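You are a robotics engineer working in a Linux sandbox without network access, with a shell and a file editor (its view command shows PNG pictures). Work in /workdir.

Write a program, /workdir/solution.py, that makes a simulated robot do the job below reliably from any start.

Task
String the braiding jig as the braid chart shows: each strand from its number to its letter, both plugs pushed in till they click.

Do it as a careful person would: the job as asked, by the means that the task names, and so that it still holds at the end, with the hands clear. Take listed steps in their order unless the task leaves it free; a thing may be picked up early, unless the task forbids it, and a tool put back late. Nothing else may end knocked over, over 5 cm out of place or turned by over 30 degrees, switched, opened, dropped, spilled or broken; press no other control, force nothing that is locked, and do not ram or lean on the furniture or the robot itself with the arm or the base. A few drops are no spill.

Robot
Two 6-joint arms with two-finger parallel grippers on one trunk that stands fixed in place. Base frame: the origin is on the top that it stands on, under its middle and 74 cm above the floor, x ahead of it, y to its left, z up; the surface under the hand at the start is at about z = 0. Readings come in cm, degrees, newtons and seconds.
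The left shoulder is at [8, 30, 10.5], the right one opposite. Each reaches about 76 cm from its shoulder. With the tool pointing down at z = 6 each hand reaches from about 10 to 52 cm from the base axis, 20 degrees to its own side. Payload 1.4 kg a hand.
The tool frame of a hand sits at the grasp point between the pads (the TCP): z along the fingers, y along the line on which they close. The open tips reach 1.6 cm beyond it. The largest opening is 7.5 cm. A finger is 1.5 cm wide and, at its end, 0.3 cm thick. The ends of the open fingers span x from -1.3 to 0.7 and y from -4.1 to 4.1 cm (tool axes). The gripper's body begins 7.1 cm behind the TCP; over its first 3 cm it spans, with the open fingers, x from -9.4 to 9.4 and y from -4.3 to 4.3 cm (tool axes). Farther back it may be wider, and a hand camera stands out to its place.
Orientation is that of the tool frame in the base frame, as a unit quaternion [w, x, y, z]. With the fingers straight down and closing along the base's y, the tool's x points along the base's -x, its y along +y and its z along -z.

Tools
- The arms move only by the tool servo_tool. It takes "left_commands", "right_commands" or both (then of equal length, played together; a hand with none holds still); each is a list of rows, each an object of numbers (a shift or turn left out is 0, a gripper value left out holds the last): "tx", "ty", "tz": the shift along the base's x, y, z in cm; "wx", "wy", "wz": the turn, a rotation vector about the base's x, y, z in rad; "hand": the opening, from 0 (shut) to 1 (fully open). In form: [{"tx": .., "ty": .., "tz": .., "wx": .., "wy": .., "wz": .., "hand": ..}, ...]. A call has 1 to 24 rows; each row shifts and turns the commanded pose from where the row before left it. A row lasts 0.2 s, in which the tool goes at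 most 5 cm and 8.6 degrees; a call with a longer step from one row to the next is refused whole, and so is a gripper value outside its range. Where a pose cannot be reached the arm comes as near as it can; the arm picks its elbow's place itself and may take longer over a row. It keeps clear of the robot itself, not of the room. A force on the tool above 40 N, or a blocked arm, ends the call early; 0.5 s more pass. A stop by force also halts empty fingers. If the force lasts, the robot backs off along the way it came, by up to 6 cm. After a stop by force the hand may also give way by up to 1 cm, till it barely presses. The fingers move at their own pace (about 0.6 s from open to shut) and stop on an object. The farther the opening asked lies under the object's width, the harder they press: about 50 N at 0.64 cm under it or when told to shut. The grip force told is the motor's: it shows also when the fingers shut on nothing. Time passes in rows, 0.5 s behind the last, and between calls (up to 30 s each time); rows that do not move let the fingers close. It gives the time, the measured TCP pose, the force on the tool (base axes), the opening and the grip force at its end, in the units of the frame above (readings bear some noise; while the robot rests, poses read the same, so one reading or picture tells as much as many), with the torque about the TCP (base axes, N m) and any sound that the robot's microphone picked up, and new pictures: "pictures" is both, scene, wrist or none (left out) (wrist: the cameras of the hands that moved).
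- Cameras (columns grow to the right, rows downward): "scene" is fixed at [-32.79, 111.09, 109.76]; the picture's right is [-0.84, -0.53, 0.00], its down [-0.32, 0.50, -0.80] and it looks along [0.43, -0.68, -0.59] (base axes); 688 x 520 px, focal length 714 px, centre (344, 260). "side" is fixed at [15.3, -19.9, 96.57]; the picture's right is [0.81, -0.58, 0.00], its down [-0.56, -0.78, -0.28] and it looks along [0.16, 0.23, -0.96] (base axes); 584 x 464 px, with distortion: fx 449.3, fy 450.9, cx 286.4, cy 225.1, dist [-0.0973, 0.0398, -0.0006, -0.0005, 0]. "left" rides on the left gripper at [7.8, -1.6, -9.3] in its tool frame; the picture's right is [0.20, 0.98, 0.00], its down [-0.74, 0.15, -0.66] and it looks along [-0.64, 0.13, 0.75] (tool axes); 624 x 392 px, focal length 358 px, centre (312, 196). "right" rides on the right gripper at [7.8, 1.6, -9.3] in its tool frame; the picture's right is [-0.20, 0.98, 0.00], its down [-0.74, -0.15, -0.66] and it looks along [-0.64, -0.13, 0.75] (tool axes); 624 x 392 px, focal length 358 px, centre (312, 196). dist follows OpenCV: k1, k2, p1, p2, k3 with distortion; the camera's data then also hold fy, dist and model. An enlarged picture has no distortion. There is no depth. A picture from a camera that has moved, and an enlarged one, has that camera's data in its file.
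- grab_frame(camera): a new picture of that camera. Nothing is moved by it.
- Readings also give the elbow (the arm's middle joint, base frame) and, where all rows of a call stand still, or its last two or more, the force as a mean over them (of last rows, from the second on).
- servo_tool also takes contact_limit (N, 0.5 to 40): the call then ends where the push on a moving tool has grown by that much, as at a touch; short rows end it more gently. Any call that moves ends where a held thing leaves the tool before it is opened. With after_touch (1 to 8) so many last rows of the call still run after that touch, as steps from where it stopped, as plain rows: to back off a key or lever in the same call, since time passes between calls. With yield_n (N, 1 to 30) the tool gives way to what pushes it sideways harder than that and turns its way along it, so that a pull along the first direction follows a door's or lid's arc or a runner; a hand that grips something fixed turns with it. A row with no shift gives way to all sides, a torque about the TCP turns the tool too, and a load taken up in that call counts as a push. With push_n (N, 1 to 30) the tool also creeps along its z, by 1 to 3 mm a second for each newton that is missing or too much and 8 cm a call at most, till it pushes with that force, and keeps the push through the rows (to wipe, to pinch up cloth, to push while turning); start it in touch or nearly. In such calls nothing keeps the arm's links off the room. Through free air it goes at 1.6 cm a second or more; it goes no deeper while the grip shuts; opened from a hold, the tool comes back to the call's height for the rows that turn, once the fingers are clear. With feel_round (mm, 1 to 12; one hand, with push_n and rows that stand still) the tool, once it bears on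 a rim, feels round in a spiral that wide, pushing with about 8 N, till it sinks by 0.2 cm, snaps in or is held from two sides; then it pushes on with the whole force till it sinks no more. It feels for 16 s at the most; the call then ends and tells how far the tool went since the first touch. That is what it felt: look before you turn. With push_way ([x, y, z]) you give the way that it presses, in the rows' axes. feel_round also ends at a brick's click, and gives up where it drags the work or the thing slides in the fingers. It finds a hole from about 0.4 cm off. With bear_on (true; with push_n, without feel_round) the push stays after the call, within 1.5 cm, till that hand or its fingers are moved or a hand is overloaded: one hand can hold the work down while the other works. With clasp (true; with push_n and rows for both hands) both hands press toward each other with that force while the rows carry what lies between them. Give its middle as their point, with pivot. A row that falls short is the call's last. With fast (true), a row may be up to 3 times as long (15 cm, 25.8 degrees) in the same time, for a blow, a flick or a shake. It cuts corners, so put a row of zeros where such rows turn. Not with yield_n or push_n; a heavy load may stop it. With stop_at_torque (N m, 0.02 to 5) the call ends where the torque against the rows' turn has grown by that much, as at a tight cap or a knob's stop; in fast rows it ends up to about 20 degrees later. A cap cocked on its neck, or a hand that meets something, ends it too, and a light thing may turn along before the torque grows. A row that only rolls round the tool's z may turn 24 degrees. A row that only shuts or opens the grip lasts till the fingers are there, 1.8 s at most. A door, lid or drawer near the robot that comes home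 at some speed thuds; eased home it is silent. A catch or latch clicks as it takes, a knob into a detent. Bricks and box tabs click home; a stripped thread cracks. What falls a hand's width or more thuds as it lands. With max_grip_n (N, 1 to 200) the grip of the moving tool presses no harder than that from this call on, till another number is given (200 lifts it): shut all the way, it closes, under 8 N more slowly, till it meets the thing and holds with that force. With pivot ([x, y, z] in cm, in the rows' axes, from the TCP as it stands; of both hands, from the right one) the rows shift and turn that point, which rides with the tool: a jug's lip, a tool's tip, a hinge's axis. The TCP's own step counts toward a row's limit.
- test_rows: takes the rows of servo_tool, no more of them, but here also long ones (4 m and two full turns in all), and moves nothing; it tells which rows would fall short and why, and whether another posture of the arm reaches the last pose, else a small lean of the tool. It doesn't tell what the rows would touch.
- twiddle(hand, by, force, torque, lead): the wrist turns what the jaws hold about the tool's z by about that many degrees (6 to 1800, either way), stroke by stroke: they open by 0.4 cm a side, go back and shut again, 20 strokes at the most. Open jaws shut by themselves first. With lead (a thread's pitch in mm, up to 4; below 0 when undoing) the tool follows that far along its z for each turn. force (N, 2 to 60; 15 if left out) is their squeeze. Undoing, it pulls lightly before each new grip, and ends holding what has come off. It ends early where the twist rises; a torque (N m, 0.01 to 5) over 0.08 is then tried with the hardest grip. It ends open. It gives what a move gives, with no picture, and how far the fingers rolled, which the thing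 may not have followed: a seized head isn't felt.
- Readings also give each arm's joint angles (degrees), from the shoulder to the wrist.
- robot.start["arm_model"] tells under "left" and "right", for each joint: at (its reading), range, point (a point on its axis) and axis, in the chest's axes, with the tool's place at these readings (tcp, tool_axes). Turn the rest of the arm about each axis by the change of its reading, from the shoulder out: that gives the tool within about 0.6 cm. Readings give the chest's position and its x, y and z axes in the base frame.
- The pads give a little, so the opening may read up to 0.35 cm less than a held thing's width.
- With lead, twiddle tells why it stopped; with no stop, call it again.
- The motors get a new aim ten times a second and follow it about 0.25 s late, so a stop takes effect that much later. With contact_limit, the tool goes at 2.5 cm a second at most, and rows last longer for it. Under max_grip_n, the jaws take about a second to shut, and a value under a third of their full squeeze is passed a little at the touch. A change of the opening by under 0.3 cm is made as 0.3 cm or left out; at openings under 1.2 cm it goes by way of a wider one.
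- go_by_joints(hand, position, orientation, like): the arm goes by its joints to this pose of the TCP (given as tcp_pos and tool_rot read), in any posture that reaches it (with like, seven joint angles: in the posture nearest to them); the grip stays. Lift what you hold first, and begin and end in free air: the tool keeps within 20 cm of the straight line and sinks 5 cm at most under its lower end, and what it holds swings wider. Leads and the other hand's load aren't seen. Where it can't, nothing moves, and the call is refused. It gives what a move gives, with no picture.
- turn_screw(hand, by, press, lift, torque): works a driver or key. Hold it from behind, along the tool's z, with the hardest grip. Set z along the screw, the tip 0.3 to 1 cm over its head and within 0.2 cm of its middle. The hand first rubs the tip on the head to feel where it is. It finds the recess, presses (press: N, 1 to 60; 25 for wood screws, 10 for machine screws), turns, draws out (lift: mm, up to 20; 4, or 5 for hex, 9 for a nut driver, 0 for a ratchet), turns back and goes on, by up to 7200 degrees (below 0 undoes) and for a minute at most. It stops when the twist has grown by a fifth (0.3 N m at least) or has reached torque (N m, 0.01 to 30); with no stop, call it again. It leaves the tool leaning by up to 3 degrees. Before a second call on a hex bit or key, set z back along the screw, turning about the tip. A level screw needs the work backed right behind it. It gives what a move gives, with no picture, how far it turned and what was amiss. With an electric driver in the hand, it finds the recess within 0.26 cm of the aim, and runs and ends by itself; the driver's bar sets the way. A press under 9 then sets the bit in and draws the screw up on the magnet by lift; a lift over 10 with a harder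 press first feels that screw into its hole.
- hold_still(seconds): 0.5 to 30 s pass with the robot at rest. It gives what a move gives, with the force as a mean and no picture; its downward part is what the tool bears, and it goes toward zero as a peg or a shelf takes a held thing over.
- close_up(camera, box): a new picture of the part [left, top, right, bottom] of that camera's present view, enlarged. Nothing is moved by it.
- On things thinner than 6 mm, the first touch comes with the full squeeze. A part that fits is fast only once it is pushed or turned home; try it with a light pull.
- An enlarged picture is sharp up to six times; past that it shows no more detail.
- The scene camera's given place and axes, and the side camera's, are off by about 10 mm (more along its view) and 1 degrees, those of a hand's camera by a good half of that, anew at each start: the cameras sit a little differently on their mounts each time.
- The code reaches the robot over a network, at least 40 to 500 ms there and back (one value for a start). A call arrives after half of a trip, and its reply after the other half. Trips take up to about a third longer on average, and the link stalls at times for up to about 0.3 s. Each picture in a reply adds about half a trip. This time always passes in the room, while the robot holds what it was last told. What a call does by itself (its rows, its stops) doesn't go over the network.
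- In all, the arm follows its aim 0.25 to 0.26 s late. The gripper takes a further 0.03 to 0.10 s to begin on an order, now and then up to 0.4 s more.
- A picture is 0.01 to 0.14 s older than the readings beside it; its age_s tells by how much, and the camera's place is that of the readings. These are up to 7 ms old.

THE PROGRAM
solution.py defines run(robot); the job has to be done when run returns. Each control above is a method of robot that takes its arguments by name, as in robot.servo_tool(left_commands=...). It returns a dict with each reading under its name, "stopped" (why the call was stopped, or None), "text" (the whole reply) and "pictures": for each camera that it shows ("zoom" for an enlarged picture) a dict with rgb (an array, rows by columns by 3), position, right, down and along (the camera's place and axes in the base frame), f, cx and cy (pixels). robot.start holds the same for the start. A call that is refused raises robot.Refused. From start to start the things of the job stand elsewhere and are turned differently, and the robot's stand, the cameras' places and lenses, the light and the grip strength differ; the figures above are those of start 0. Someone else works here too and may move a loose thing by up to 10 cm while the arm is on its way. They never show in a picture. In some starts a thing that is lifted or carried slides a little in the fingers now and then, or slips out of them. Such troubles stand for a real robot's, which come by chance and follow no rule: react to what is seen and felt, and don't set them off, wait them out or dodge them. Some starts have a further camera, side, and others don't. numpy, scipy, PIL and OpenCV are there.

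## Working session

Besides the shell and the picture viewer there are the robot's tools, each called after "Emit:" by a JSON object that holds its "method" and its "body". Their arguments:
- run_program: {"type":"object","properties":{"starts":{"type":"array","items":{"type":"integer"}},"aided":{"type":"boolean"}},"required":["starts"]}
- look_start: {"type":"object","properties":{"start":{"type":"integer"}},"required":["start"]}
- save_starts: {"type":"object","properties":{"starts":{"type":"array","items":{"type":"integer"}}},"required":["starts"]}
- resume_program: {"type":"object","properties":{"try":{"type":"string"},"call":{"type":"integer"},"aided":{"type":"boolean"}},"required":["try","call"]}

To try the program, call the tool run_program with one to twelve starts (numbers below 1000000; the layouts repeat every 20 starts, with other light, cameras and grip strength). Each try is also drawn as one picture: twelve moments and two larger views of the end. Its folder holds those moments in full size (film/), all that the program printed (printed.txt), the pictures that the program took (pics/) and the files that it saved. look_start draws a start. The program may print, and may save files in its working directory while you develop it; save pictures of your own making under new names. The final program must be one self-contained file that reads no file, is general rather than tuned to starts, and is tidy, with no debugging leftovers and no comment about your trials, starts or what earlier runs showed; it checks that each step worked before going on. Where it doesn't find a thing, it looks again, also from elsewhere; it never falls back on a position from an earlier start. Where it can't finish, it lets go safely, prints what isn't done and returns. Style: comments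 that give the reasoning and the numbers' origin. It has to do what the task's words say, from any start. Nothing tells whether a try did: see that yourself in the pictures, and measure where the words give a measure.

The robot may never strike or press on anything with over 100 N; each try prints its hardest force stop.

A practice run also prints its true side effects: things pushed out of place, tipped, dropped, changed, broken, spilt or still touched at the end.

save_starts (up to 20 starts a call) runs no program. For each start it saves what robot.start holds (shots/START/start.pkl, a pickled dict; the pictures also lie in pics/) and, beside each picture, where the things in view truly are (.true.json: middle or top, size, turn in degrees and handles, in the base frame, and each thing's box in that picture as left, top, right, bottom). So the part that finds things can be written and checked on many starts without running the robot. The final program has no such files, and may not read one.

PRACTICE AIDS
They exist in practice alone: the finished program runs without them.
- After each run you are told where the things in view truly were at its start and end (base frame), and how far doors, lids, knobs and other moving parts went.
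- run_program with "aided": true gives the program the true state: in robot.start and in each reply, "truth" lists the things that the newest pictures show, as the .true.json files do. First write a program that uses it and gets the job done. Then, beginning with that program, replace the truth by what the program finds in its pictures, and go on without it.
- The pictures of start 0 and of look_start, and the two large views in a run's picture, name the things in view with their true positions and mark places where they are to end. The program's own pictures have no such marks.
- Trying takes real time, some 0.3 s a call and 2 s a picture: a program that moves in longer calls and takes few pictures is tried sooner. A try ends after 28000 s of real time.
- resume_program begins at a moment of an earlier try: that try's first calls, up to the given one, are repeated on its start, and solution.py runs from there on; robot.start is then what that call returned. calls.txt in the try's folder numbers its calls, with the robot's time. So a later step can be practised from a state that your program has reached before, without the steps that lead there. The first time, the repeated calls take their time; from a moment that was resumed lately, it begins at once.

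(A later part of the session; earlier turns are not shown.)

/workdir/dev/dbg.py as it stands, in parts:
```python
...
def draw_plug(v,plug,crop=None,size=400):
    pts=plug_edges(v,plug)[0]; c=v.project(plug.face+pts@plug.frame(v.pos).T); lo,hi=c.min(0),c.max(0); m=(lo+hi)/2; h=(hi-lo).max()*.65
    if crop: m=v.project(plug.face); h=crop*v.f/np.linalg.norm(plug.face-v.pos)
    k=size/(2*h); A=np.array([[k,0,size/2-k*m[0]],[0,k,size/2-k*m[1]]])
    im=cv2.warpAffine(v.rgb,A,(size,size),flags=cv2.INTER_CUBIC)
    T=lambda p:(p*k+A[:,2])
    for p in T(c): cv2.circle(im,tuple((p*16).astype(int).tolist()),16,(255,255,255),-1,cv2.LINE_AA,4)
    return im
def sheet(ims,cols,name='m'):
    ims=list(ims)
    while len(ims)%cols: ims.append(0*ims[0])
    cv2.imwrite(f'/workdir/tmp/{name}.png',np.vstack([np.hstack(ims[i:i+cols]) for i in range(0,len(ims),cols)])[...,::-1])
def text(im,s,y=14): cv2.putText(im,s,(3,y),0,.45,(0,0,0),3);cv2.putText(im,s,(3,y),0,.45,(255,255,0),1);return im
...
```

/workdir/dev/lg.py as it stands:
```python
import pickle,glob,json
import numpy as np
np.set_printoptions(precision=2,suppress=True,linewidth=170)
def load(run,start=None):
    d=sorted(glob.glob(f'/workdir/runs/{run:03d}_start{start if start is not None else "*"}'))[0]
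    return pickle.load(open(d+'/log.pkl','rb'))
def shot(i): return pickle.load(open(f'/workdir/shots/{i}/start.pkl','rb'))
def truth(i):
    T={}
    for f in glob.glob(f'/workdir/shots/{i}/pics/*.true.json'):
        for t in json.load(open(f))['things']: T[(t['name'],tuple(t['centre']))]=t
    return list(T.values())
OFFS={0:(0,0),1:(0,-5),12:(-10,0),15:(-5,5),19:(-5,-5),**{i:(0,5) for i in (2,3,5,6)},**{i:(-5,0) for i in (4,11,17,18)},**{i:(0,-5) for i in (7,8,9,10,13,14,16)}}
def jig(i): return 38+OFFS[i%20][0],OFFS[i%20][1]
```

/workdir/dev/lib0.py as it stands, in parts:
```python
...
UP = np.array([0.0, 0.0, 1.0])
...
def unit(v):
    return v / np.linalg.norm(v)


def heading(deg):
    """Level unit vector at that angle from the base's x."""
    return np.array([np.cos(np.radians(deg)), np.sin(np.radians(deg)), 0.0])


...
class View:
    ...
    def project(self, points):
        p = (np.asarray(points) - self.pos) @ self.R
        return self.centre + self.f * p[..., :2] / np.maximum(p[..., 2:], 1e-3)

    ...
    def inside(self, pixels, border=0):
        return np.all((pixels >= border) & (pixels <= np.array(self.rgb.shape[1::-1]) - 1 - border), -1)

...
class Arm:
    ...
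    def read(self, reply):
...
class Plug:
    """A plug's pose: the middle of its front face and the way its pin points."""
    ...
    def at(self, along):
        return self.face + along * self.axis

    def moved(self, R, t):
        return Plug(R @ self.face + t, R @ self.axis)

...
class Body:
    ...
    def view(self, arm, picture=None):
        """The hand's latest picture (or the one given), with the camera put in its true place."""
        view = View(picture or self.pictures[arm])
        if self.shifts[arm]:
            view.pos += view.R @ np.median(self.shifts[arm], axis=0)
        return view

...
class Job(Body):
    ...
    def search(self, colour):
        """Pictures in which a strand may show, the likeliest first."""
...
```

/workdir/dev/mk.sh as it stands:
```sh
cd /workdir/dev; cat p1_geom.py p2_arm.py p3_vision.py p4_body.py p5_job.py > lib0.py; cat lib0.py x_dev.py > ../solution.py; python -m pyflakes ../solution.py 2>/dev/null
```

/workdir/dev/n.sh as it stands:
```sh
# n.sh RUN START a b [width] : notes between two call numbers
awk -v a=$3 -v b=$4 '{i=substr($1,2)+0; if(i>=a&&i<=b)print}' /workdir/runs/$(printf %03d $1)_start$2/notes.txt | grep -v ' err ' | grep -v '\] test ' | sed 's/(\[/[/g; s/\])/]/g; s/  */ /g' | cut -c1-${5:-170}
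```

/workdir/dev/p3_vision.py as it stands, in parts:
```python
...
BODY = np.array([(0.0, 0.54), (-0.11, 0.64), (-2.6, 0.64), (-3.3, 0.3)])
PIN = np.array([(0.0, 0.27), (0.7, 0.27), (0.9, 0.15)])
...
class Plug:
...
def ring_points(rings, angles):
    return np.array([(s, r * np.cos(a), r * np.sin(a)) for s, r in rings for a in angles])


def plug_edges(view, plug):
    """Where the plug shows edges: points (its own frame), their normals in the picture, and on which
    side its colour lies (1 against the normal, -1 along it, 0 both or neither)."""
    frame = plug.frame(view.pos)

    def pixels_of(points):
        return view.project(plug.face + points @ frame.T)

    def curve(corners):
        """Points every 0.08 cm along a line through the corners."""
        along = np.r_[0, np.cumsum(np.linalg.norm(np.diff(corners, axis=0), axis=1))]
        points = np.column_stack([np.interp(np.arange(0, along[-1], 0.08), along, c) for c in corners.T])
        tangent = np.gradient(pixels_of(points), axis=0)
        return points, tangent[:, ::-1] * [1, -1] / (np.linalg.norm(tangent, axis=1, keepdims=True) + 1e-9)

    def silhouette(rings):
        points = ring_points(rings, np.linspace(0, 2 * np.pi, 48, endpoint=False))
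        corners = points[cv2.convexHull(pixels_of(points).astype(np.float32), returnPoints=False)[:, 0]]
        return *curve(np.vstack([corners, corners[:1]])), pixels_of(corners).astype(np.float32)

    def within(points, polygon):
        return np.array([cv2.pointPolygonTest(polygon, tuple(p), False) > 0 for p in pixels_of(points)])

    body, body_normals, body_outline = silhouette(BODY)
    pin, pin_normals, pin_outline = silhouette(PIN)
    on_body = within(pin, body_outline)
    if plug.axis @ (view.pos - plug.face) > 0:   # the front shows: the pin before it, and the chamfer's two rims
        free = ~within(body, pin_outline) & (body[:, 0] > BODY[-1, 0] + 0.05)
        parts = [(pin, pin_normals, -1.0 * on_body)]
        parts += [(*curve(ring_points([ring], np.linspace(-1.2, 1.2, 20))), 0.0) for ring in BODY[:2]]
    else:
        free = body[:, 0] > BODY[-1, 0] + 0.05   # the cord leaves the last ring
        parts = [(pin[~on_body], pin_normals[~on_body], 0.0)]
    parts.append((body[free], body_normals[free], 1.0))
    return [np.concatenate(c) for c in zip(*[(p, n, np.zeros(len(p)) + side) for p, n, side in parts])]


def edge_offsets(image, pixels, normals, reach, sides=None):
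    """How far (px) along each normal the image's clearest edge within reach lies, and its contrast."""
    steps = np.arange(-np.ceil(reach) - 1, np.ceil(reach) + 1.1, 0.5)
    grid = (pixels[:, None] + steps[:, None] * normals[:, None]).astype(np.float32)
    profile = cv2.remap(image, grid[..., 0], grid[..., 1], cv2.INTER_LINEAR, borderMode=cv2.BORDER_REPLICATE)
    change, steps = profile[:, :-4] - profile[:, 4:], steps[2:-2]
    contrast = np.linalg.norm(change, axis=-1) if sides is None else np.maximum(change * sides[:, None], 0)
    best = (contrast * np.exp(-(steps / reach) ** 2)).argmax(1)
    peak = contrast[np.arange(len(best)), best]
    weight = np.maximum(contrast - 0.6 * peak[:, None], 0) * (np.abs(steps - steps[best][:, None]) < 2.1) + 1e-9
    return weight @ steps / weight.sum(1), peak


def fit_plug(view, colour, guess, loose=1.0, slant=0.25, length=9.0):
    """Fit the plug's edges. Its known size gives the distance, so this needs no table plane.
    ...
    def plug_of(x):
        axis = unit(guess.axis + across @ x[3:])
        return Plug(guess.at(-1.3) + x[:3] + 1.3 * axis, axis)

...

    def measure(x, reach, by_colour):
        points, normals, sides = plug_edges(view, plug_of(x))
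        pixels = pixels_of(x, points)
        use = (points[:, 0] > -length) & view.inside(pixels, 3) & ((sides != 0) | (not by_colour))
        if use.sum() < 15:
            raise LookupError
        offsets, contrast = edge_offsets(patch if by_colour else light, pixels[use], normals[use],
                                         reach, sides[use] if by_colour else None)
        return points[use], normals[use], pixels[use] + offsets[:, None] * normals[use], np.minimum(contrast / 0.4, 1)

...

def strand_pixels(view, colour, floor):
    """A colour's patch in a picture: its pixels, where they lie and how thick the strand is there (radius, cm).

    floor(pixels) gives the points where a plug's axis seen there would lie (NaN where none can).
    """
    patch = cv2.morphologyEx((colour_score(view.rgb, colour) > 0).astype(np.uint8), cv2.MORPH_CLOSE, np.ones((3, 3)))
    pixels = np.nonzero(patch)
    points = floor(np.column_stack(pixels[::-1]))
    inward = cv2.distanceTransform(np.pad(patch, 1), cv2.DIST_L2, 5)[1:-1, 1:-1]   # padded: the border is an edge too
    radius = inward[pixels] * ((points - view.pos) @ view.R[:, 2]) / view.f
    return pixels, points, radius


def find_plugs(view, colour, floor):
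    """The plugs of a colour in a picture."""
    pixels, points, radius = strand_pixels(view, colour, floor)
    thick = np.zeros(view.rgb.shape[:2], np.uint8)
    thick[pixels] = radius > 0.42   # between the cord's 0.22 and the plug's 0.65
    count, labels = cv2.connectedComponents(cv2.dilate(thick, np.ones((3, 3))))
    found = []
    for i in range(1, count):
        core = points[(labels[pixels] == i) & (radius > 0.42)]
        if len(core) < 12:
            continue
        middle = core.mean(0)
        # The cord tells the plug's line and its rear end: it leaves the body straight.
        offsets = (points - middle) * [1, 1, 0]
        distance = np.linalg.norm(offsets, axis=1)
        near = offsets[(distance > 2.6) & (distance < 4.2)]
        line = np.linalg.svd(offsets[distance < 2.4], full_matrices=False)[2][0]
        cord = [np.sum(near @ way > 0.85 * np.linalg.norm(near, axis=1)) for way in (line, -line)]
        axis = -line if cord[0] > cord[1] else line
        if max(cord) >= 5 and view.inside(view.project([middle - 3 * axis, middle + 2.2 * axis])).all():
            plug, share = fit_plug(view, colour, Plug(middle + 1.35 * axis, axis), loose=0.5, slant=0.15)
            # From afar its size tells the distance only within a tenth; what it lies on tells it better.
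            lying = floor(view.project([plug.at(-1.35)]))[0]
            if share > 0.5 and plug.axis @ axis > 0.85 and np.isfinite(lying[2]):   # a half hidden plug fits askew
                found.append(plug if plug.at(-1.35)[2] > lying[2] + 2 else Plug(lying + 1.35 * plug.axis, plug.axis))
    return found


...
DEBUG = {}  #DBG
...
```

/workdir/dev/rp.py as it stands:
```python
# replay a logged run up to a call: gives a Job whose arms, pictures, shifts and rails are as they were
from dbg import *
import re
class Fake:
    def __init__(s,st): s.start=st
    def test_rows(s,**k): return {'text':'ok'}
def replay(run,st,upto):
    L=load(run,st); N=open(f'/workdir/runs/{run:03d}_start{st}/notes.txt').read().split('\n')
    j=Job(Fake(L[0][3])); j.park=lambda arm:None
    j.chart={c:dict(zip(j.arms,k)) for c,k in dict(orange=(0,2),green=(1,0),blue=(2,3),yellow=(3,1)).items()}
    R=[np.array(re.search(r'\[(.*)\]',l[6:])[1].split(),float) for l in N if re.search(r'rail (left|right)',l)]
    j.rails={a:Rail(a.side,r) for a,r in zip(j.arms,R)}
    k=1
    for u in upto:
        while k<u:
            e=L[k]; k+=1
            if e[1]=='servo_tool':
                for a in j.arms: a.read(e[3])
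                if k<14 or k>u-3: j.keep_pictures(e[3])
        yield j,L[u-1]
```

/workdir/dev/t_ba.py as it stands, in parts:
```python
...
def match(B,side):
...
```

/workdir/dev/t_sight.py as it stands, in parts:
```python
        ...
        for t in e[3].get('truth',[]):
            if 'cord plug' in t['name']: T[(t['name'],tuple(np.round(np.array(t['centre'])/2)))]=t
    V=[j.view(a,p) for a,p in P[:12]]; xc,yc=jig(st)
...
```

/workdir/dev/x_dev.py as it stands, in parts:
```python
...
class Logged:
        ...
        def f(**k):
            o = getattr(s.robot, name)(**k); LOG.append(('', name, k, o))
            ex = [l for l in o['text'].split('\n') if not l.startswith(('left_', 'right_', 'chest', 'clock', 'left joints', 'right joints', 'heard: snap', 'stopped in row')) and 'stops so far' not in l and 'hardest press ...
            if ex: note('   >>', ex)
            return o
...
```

```bash
cd /workdir/dev; python - <<'E'
from dbg import *
ims=[]
for st,I in ((0,(216,223,226,227,239,240)),(12,(1050,1057,1060,1061,1075,1076))):
    L=load(19,st)
    for i in I:
        for k,p in L[i-1][3].get('pictures',{}).items():
            ims.append(text(cv2.resize(p['rgb'],(436,274),interpolation=cv2.INTER_AREA),f'{st} {i} {k}'))
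sheet(ims,3)
E
sh n.sh 19 12 1085 1110 150
```

```text
[1085] push -4 [ 0.48 2.82 -0.38] [ 2.18 -0.78 0.09] [0.18, -0.25, -0.33] None
[1089] held 0.82 [ 1.18 -0. 1.03] [ 1. -0.02 0.04] 1.18 0.98
[1090] rail (4, [ 28.22, -11.56, 3.58], [-3.77, 0.76, -2.17])
[1091] gap 0.1 [-0.09 0.04 0.21]
[1092] push 6 [ 0.1 -0.65 -0.11] [ 0.64 -0.18 0.09] [1.12, 8.5, -1.88] None
[1093] push 12 [ 0.21 -0.98 -0.01] [ 0.02 -0.35 -0.22] [1.74, 11.36, -3.27] None
[1094] push 16 [ 0.28 -1.17 0.05] [-0.38 -0.42 -0.27] [1.03, 14.49, -4.3] None
[1095] push 19 [ 0.32 -1.66 0.08] [-1.11 0.17 -0.24] [0.95, 16.16, -4.2] snap
[1102] == green 20 left True 0 0 0 [-13.03 4.74 0.16] 164 1.1 
[1105] look [([0.06, 0.58, 0.08], -6)]
[1106] == green 21 left True 0 0 0 [-12.97 5.32 0.23] 158 0.9 
[1108] hover 3.2 1.0 [1.36 0.06 3.71] [ 1. -0.01 0.09] [14.68 4.96 0.67]
[1110] hover 1.8 1.0 [ 1.51 -0.09 2.84] [ 1. -0. 0.09] [14.69 4.95 0.69]
```

View /workdir/tmp/m.png

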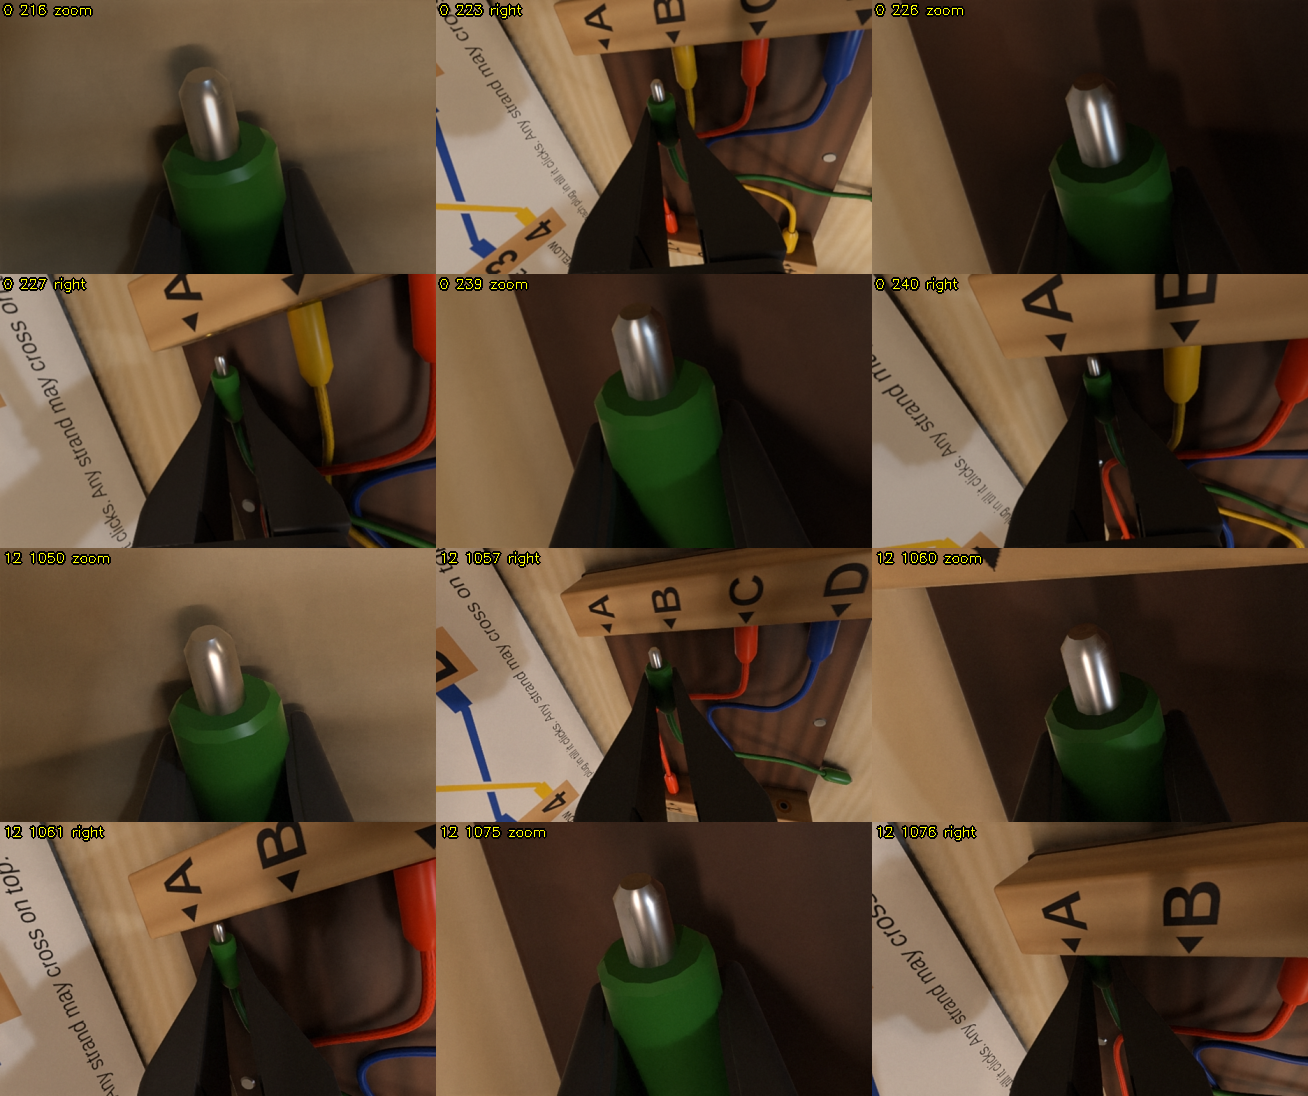

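```bash
cd /workdir/dev; cat > mk_held.py <<'E'
# collect the in-hand enlargements: (run,start,index,colour,view,R,p,previous held or None,logged held)
from rp import *
import sys,os
S=pickle.load(open('held.pkl','rb')) if os.path.exists('held.pkl') else []
for run in map(int,sys.argv[1:]):
  for d in sorted(glob.glob(f'/workdir/runs/{run:03d}_start*')):
    st=int(d.split('start')[-1]); N=open(d+'/notes.txt').read().split('\n'); items=[]; prev=None
    for l in N:
        m=re.match(r'\[(\d+)\] == (\w+) \S+ (\w+)',l)
        if m: c,h=m[2],m[3]
        m=re.match(r'\[(\d+)\] (touch|held) (\S+) \[(.*?)\] \[(.*?)\]',l)
        if m:
            P=Plug(*[np.array(g.split(),float) for g in m.group(4,5)])
            if m[2]=='held': items.append((int(m[1]),c,h,prev,P,first)); first=False
            else: P=Plug(P.face*[1,0,1],P.axis*[1,0,1]); first=True
            prev=P
    for (j,e),(i,c,h,prev,P,first) in zip(replay(run,st,[t[0] for t in items]),items):
        a=j.arms[h=='right']; v=j.view(a,e[3]['pictures']['zoom'])
        S.append(dict(run=run,st=st,i=i,c=c,view=v,R=a.R,p=a.p,prev=prev,got=P,first=first))
pickle.dump(S,open('held.pkl','wb')); print(len(S))
E
rm -f held.pkl; python mk_held.py 19; python - <<'E'
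from dbg import *
S=pickle.load(open('held.pkl','rb'))
for s in S:
    d=np.linalg.norm(s['got'].at(.9)-s['prev'].at(.9)); a=np.degrees(np.arccos(min(1,s['got'].axis@s['prev'].axis)))
    if (d>.25 or a>4) : print(s['st'],s['i'],s['c'],s['first'],round(d,2),round(a),s['prev'].face,s['prev'].axis,s['got'].face,s['got'].axis)
A=np.array([[*s['got'].face,*s['got'].axis] for s in S]); print(np.percentile(A,[5,25,50,75,95],axis=0))
E
```

```text
87
0 23 blue True 0.73 33 [1.87 0.   1.4 ] [ 0.99 -0.   -0.1 ] [ 1.7  -0.01  1.57] [0.89 0.06 0.46]
0 33 blue False 0.58 17 [ 1.7  -0.01  1.57] [0.89 0.06 0.46] [1.8  0.02 1.27] [0.98 0.01 0.18]
0 55 blue True 0.29 1 [ 1.56 -0.    1.15] [ 1.  0. -0.] [ 1.71 -0.08  0.91] [1.   0.   0.01]
0 91 yellow False 0.27 0 [ 1.63 -0.12  0.94] [ 1.   -0.    0.01] [1.77 0.11 0.99] [1.   0.   0.01]
0 226 green False 0.85 28 [ 1.53 -0.03  0.99] [ 1.   -0.01  0.02] [1.01 0.01 1.13] [ 0.87 -0.12  0.48]
0 239 green False 0.94 30 [1.01 0.01 1.13] [ 0.87 -0.12  0.48] [1.52 0.08 0.89] [ 1.    0.   -0.01]
10 24 blue True 0.27 1 [ 1.49 -0.    1.21] [1.   0.   0.01] [1.61 0.   0.96] [1.   0.02 0.02]
12 85 blue True 0.33 1 [1.44 0.   1.34] [1.   0.   0.01] [1.62 0.02 1.04] [ 1.   -0.01  0.03]
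12 1060 green False 0.81 27 [ 1.43 -0.03  1.01] [ 1.   -0.01  0.04] [ 1.   -0.01  1.21] [ 0.87 -0.09  0.48]
12 1075 green False 0.75 26 [ 1.   -0.01  1.21] [ 0.87 -0.09  0.48] [1.26 0.01 0.95] [ 1.   -0.01  0.05]
12 1114 green True 0.56 2 [1.62 0.   1.4 ] [ 1.   -0.    0.09] [1.89 0.07 0.94] [1.   0.01 0.06]
14 190 orange True 0.32 1 [1.47 0.   1.12] [ 1.   -0.    0.01] [ 1.63 -0.03  0.84] [ 1.   -0.    0.02]
3 98 blue True 0.3 2 [ 1.56 -0.    1.29] [1. 0. 0.] [1.67 0.04 0.99] [1.   0.01 0.03]
3 496 green True 0.27 1 [ 1.19 -0.    1.34] [ 0.98 -0.    0.21] [1.36 0.01 1.14] [ 0.98 -0.01  0.2 ]
8 96 blue True 0.08 5 [1.56 0.   1.07] [ 1.  0. -0.] [ 1.57 -0.08  0.95] [1.   0.01 0.09]
[[ 1.2  -0.1   0.82  0.98 -0.02 -0.01]
 [ 1.46 -0.03  0.9   1.   -0.01  0.01]
 [ 1.55  0.    0.98  1.    0.    0.02]
 [ 1.64  0.02  1.12  1.    0.01  0.05]
 [ 1.84  0.07  1.47  1.    0.01  0.19]]
```

```bash
cd /workdir/dev; python - <<'E'
from dbg import *
S=pickle.load(open('held.pkl','rb'))
ims=[]
for s in S:
    if (s['st'],s['i']) in [(0,23),(0,33),(0,226),(12,1060),(12,1114),(3,496)]:
        for P in (s['prev'],s['got']):
            ims.append(text(draw_plug(s['view'],P.moved(s['R'],s['p']),crop=1.5,size=220),f"{s['st']} {s['i']}"))
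sheet(ims,6)
E
sh n.sh 19 0 14 40
```

```text
[14] look [([-0.31, -0.29, -0.19], -1), ([24.89, 8.75, 0.13], 179)]
[15] == blue 17 left True 0 0 0 [-6.62 22.49 0.38] -161 4.4 
[17] hover 3.2 0.74 [0.1 0.1 7. ] [0.99 0.04 0.14] [33.06 23.92 -1.9 ]
[19] hover 1.8 0.56 [ 2.3 -0.25 1.2 ] [ 0.91 -0.08 -0.41] [31.23 22.94 0.63]
[20] touch False [1.89 0.03 1.36] [ 0.99 -0.01 -0.1 ] [0.34 0.04 1.52] [-1.9 0.9 3. ]
[21] touch True [1.87 0.1 1.4 ] [ 0.99 -0. -0.1 ] [0.33 0.1 1.57] [0.2 0.2 1.9]
[22] width 1.18
[23] held 0.95 [ 1.7 -0.01 1.57] [0.89 0.06 0.46] 1.91 0.7
[30] rail (7, [37.74, 11.84, 3.44], [ 0.05, -1.05, 1.29])
[33] held 1.0 [1.8 0.02 1.27] [0.98 0.01 0.18] 1.83 0.94
[34] rail (5, [37.62, 11.76, 3.28], [-0.43, -0.49, 1.7 ])
[35] gap 0.1 [0.1 0. 0.04]
[36] push 6 [-0.19 0.65 0.04] [-0.88 -0.34 -0.43] [0.26, -8.21, -0.27] None
[37] push 12 [-0.16 0.97 0.07] [-0.03 0.17 0.09] [-0.1, -11.15, -1.57] None
[38] push 16 [-0.13 1.13 0.1 ] [0.46 0.18 0.14] [-0.07, -14.11, -1.59] None
[39] push 19 [-0.15 1.6 0.16] [1.23 0.18 0.43] [1.14, -18.16, -0.76] snap
```

View /workdir/tmp/m.png

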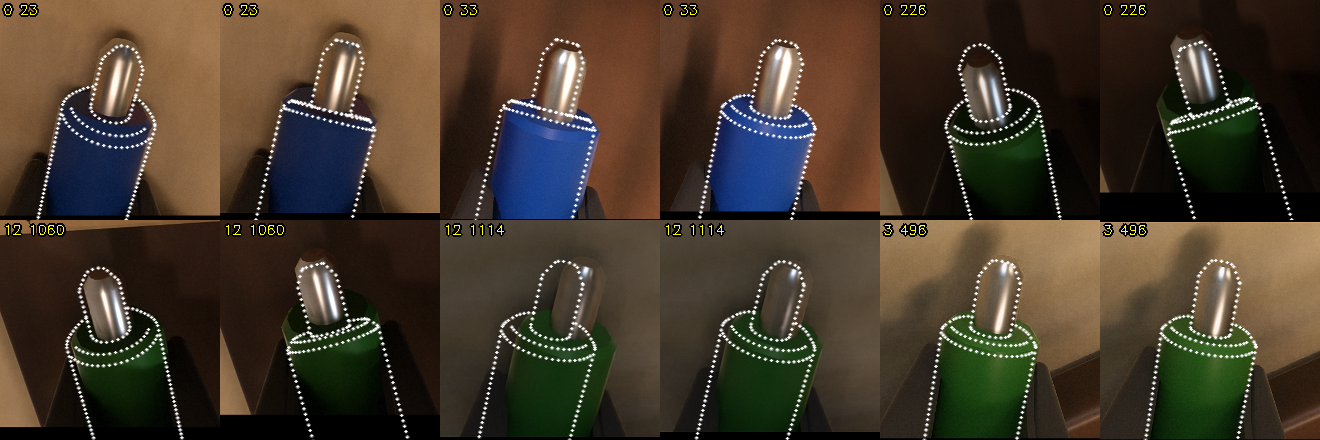

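```bash
cd /workdir/dev; cp p3_vision.py old/p3_vision_b.py; python - <<'E'
s=open('p3_vision.py').read()
a=s.index('def plug_edges'); b=s.index('def edge_offsets')
s=s[:a]+'''def plug_edges(view, plug):
    """Where the plug shows edges: points (its own frame), their normals in the picture, and on which
    side its colour lies (1 against the normal, -1 along it, 0 both or neither). The sides come in two
    columns: with the front face in colour, and with it dark or mirroring the table."""
    frame = plug.frame(view.pos)

    def pixels_of(points):
        return view.project(plug.face + points @ frame.T)

    def curve(corners):
        """Points every 0.08 cm along a line through the corners."""
        along = np.r_[0, np.cumsum(np.linalg.norm(np.diff(corners, axis=0), axis=1))]
        points = np.column_stack([np.interp(np.arange(0, along[-1], 0.08), along, c) for c in corners.T])
        tangent = np.gradient(pixels_of(points), axis=0)
        return points, tangent[:, ::-1] * [1, -1] / (np.linalg.norm(tangent, axis=1, keepdims=True) + 1e-9)

    def silhouette(rings):
        points = ring_points(rings, np.linspace(0, 2 * np.pi, 48, endpoint=False))
        corners = points[cv2.convexHull(pixels_of(points).astype(np.float32), returnPoints=False)[:, 0]]
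        return *curve(np.vstack([corners, corners[:1]])), pixels_of(corners).astype(np.float32)

    def within(points, polygon):
        return np.array([cv2.pointPolygonTest(polygon, tuple(p), False) > 0 for p in pixels_of(points)])

    body, body_normals, body_outline = silhouette(BODY)
    pin, pin_normals, pin_outline = silhouette(PIN)
    on_body, free = within(pin, body_outline), body[:, 0] > BODY[-1, 0] + 0.05   # the cord leaves the last ring
    if plug.axis @ (view.pos - plug.face) > 0:   # the front shows: the pin before it, and the chamfer's two rims
        free &= ~within(body, pin_outline)
        inner, outer = (curve(ring_points([ring], np.linspace(-1.2, 1.2, 20))) for ring in BODY[:2])
        forward = np.sign(inner[1] @ np.diff(view.project([plug.face, plug.at(1)]), axis=0)[0])
        parts = [(pin, pin_normals, -1.0 * on_body, 0), (*inner, 0, forward), (*outer, 0, 0),
                 (body[free], body_normals[free], 1, body[free, 0] < BODY[1, 0] - 0.01)]
    else:
        parts = [(pin[~on_body], pin_normals[~on_body], 0, 0), (body[free], body_normals[free], 1, 1)]
    parts = [(points, normals, np.column_stack([np.zeros(len(points)) + side for side in sides])) for points, normals, *sides in parts]
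    return [np.concatenate(column) for column in zip(*parts)]


'''+s[b:]
a=s.index('    def measure(x, reach, by_colour):'); b=s.index('def strand_pixels')
s=s[:a]+'''    def measure(x, reach, face=None):
        """The edges of the colour patch (face 0: in colour, 1: not), or else those of brightness."""
        points, normals, sides = plug_edges(view, plug_of(x))
        pixels = pixels_of(x, points)
        use = (points[:, 0] > -length) & view.inside(pixels, 3) & (face is None or sides[:, face] != 0)
        if use.sum() < 15:
            raise LookupError
        offsets, contrast = edge_offsets(light if face is None else patch, pixels[use], normals[use],
                                         reach, None if face is None else sides[use, face])
        return points[use], normals[use], pixels[use] + offsets[:, None] * normals[use], np.minimum(contrast / 0.4, 1)

    def refine(x, reaches, face=None):
        for reach in np.maximum(scale * np.array(reaches), 2):
            points, normals, edges, weight = measure(x, reach, face)
            x = least_squares(lambda x: np.r_[weight * ((pixels_of(x, points) - edges) * normals).sum(1) / (0.4 * reach),
                                              x[:3] / loose, x[3:] / slant], x, loss="cauchy", max_nfev=6).x
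        return x

    def share(x):
        return max(measure(x, max(0.1 * scale, 2), face)[3].mean() for face in (0, 1))

    # The colour patch cannot be mistaken, so it leads from afar. But gloss and shade eat into it, so
    # the last rounds go by sharp changes of brightness, from several starts; the best covered wins.
    try:
        rough = [refine(np.zeros(5), (0.7, 0.4, 0.25, 0.12), face) for face in (0, 1)]
        starts = [np.zeros(5), *rough, *(np.r_[x[:3], 0, 0] for x in rough)]
        fits = [refine(x, (0.15, 0.1, 0.06, 0.04, 0.03)) for x in starts]
        scores = [measure(x, max(0.015 * scale, 0.8))[3].mean() + 0.5 * share(x) - 0.3 * np.linalg.norm(x[3:]) for x in fits]
        DEBUG["fits"] = [(round(score, 2), round(share(x), 2), x) for score, x in zip(scores, fits)]  #DBG
        best = fits[np.argmax(scores)]
        return plug_of(best), share(best)
    except LookupError:   # the plug is out of the picture
        return guess, 0.0


'''+s[b:]
s=s.replace('''            if share > 0.5 and plug.axis @ axis > 0.85 and np.isfinite(lying[2]):   # a half hidden plug fits askew
                found.append(plug if plug.at(-1.35)[2] > lying[2] + 2 else Plug(lying + 1.35 * plug.axis, plug.axis))
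''','''            level = unit(plug.axis * [1, 1, 0])
            if share > 0.5 and level @ axis > 0.9 and np.isfinite(lying[2]):   # a half hidden plug fits askew
                axis = unit(level + np.clip(plug.axis[2], -0.25, 0.25) * UP)   # from afar its slope is unsure
                found.append(Plug((plug.at(-1.35) if plug.at(-1.35)[2] > lying[2] + 2 else lying) + 1.35 * axis, axis))
''')
open('p3_vision.py','w').write(s)
E
sh mk.sh; cat > t_held.py <<'E'
from dbg import *
import time
S=pickle.load(open('held.pkl','rb')); t=time.time(); ims=[]; A=[]
for s in S:
    if s['first']: prev=s['prev']
    P,sh=fit_plug(s['view'],s['c'],prev.moved(s['R'],s['p']),loose=.7,length=.8)
    H=P.moved(s['R'].T,-s['R'].T@s['p'])
    d=np.linalg.norm(H.at(.9)-prev.at(.9)); a=np.degrees(np.arccos(min(1,H.axis@prev.axis)))
    if not s['first']: A.append((d,a))
    if (d>.25 and not s['first']) or a>4 or sh<.8:
        print(s['st'],s['i'],s['c'],s['first'],round(sh,2),round(d,2),round(a),prev.face,prev.axis,H.face,H.axis,[f[0] for f in lib0.DEBUG['fits']])
        ims.append(text(draw_plug(s['view'],P,crop=1.5,size=220),f"{s['st']} {s['i']}"))
    prev=H
print(np.percentile(A,[50,90,100],axis=0),(time.time()-t)/len(S))
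if ims: sheet(ims,6)
E
python t_held.py
```

```text
0 23 blue True 1.0 0.19 15 [1.87 0.   1.4 ] [ 0.99 -0.   -0.1 ] [ 1.92 -0.05  1.36] [0.99 0.03 0.15] [np.float64(1.4), np.float64(1.2), np.float64(1.4), np.float64(1.07), np.float64(1.05)]
0 91 yellow False 0.97 0.28 0 [ 1.62 -0.12  0.95] [ 1.   -0.    0.01] [1.75 0.11 1.  ] [1.   0.   0.01] [np.float64(0.81), np.float64(1.48), np.float64(1.13), np.float64(1.48), np.float64(0.98)]
8 96 blue True 1.0 0.08 5 [1.56 0.   1.07] [ 1.  0. -0.] [ 1.56 -0.07  0.95] [1.   0.01 0.09] [np.float64(1.46), np.float64(1.46), np.float64(0.96), np.float64(1.46), np.float64(0.63)]
[[0.11 0.39]
 [0.16 0.85]
 [0.28 3.25]] 0.4507042978001737
```

```bash
cd /workdir/dev; cat > mk_hover.py <<'E'
from rp import *
import sys,os
S=pickle.load(open('hover.pkl','rb')) if os.path.exists('hover.pkl') else []
for run in map(int,sys.argv[1:]):
  for d in sorted(glob.glob(f'/workdir/runs/{run:03d}_start*')):
    st=int(d.split('start')[-1]); N=open(d+'/notes.txt').read().split('\n'); items=[]
    mid=np.mean([np.array(re.search(r'\[(.*)\]',l[6:])[1].split(),float) for l in N if re.search(r'rail (left|right)',l)],0)*[1,1,0]
    for l in N:
        m=re.match(r'\[(\d+)\] == (\w+) (\d+) (\w+) (\w+) (\S+) (\S+) (\S+) \[(.*?)\] (\S+)',l)
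        if m: c,h=m[2],m[4]; P=Plug(np.array(m[9].split(),float)+mid,heading(float(m[10])))
        m=re.match(r'\[(\d+)\] hover (\S+) (\S+)',l)
        if m: items.append((int(m[1]),c,h,P,m[2]=='3.2'))
    for (j,e),(i,c,h,P,first) in zip(replay(run,st,[t[0] for t in items]),items):
        a=j.arms[h=='right']; v=j.view(a,e[3]['pictures']['zoom'])
        T=sorted([t for t in e[3].get('truth',[]) if t['name']==c+' cord plug'],key=lambda t:np.linalg.norm(t['centre']-P.face))
        S.append(dict(run=run,st=st,i=i,c=c,view=v,R=a.R,p=a.p,prev=P,first=first,true=T[0] if T else None))
pickle.dump(S,open('hover.pkl','wb')); print(len(S))
E
cat > t_hover.py <<'E'
from dbg import *
import time
S=pickle.load(open('hover.pkl','rb')); t=time.time(); ims=[]; A=[]
for s in S:
    if s['first']: prev=s['prev']
    P,sh=fit_plug(s['view'],s['c'],prev,loose=.7)
    d=np.linalg.norm(P.at(-1.5)-prev.at(-1.5)); a=np.degrees(np.arccos(min(1,P.axis@prev.axis)))
    if not s['first']: A.append((d,a))
    T=s['true']; dip=np.degrees(np.arcsin(P.axis[2]))
    if (not s['first'] and (d>.7 or a>8)) or sh<.85 or abs(P.at(-1.35)[2]-prev.at(-1.35)[2])>1:
        print(s['st'],s['i'],s['c'],s['first'],round(sh,2),round(d,2),round(a),prev.face,prev.axis,P.face,P.axis,T and (T['centre'],T['tilt']),[float(f[0]) for f in lib0.DEBUG['fits']])
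        ims.append(text(draw_plug(s['view'],P,size=220),f"{s['st']} {s['i']}"))
    prev=P
print(np.percentile(A,[50,90,100],axis=0),(time.time()-t)/len(S))
if ims: sheet(ims,6)
E
rm -f hover.pkl; python mk_hover.py 19; python t_hover.py
```

```text
96
0 17 blue True 0.68 0.3 3 [31.27 23.05  0.38] [-0.95 -0.33  0.  ] [31.23 22.93  0.58] [-0.94 -0.33 -0.05] ([32.5, 23.4, 0.7], 90) [1.26, 1.22, 1.15, 1.24, 1.21]
0 19 blue False 0.5 0.19 4 [31.23 22.93  0.58] [-0.94 -0.33 -0.05] [31.35 22.98  0.55] [-0.94 -0.34  0.01] ([32.5, 23.4, 0.7], 90) [1.22, 1.19, 1.16, 1.19, 1.07]
0 165 orange True 0.99 1.54 8 [26.79 -5.8   0.23] [-0.83 -0.56  0.  ] [26.13 -5.99  1.43] [-0.86 -0.5  -0.12] ([26.5, -5.1, 1.1], 82) [0.67, 1.43, 1.35, 1.33, 1.43]
12 81 blue False 0.82 0.74 2 [10.79 -6.81 -0.38] [-0.88 -0.47 -0.11] [10.2  -6.76  0.14] [-0.88 -0.47 -0.08] ([9.6, -4.6, 0.7], 85) [0.79, 1.4, 1.34, 1.34, 1.34]
12 926 orange True 0.04 0.69 3 [18.59 -7.33  0.2 ] [-0.91 -0.41  0.  ] [18.86 -6.74  0.32] [-0.91 -0.42 -0.05] ([16.6, -4.3, 1.2], 78) [0.67, 0.75, 0.63, 0.76, 0.67]
12 1047 green False 0.83 0.14 1 [ 22.85 -31.97   0.9 ] [-0.99 -0.05  0.11] [ 22.92 -31.92   1.02] [-0.99 -0.05  0.12] ([24.7, -31.6, 0.7], 90) [1.31, 1.4, 1.33, 1.4, 1.32]
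12 1108 green True 0.1 0.88 2 [14.9   4.19  0.23] [-0.93  0.37  0.  ] [15.09  4.75 -0.39] [-0.92  0.39  0.04] ([16.2, 5.7, 0.9], 77) [0.41, 0.53, 0.53, 0.65, 0.66]
12 1110 green False 1.0 1.66 17 [15.09  4.75 -0.39] [-0.92  0.39  0.04] [14.66  5.06  0.72] [-0.9   0.36 -0.26] ([16.2, 5.7, 0.9], 77) [0.73, 1.36, 1.25, 1.21, 1.24]
14 53 blue True 0.95 1.1 11 [ 26.4  -18.09   0.05] [-0.59 -0.81  0.  ] [ 25.9  -18.02   0.85] [-0.67 -0.72 -0.16] ([26.1, -16.4, 0.8], 78) [1.18, 1.41, 1.34, 1.3, 1.24]
14 109 yellow True 1.0 1.42 14 [25.07  2.94  0.2 ] [-0.8  0.6  0. ] [24.56  3.62  0.94] [-0.78  0.58 -0.25] ([25.7, 4.0, 0.9], 78) [0.71, 1.42, 1.32, 1.4, 1.4]
14 217 orange True 1.0 1.3 13 [ 26.09 -12.34   0.14] [-0.9  -0.44  0.  ] [ 25.99 -11.77   1.  ] [-0.89 -0.39 -0.23] ([26.5, -10.6, 0.9], 75) [1.1, 1.42, 1.42, 1.32, 1.37]
3 66 orange True 1.0 1.82 10 [26.28  0.98  0.28] [-0.96 -0.29  0.  ] [25.08  1.18  1.38] [-0.95 -0.26 -0.16] ([26.2, 1.2, 1.1], 83) [1.23, 1.44, 1.32, 1.35, 1.35]
3 251 yellow True 1.0 1.89 22 [21.96  8.35 -0.05] [-0.74  0.67  0.  ] [21.44  9.03  1.02] [-0.67  0.64 -0.37] ([21.7, 8.2, 1.0], 69) [1.26, 1.38, 1.29, 1.2, 1.24]
3 270 yellow True 0.98 1.45 17 [20.54  9.62  0.34] [-0.68  0.73  0.  ] [20.24  9.2   1.25] [-0.65  0.7  -0.29] ([21.3, 8.5, 0.9], 73) [0.66, 1.38, 1.38, 1.38, 1.38]
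3 491 green True 0.84 2.64 11 [28.35 10.6   0.03] [-0.87  0.5   0.  ] [26.48 11.28  1.51] [-0.9   0.41 -0.16] ([27.1, 11.6, 1.3], 71) [0.73, 1.21, 1.2, 1.08, 1.11]
3 493 green False 0.99 0.31 14 [26.48 11.28  1.51] [-0.9   0.41 -0.16] [26.33 11.22  1.21] [-0.81  0.44 -0.39] ([27.1, 11.6, 1.3], 71) [1.23, 1.42, 1.42, 1.4, 1.4]
8 138 yellow False 1.0 0.36 10 [ 39.41 -23.85   0.22] [ 0.92  0.2  -0.34] [ 39.69 -23.55   0.52] [ 0.97  0.2  -0.17] ([38.9, -23.4, 0.6], 90) [0.76, 1.43, 1.43, 1.43, 1.43]
[[ 0.19  0.38]
 [ 0.38  2.03]
 [ 1.66 17.1 ]] 0.32733049243688583
```

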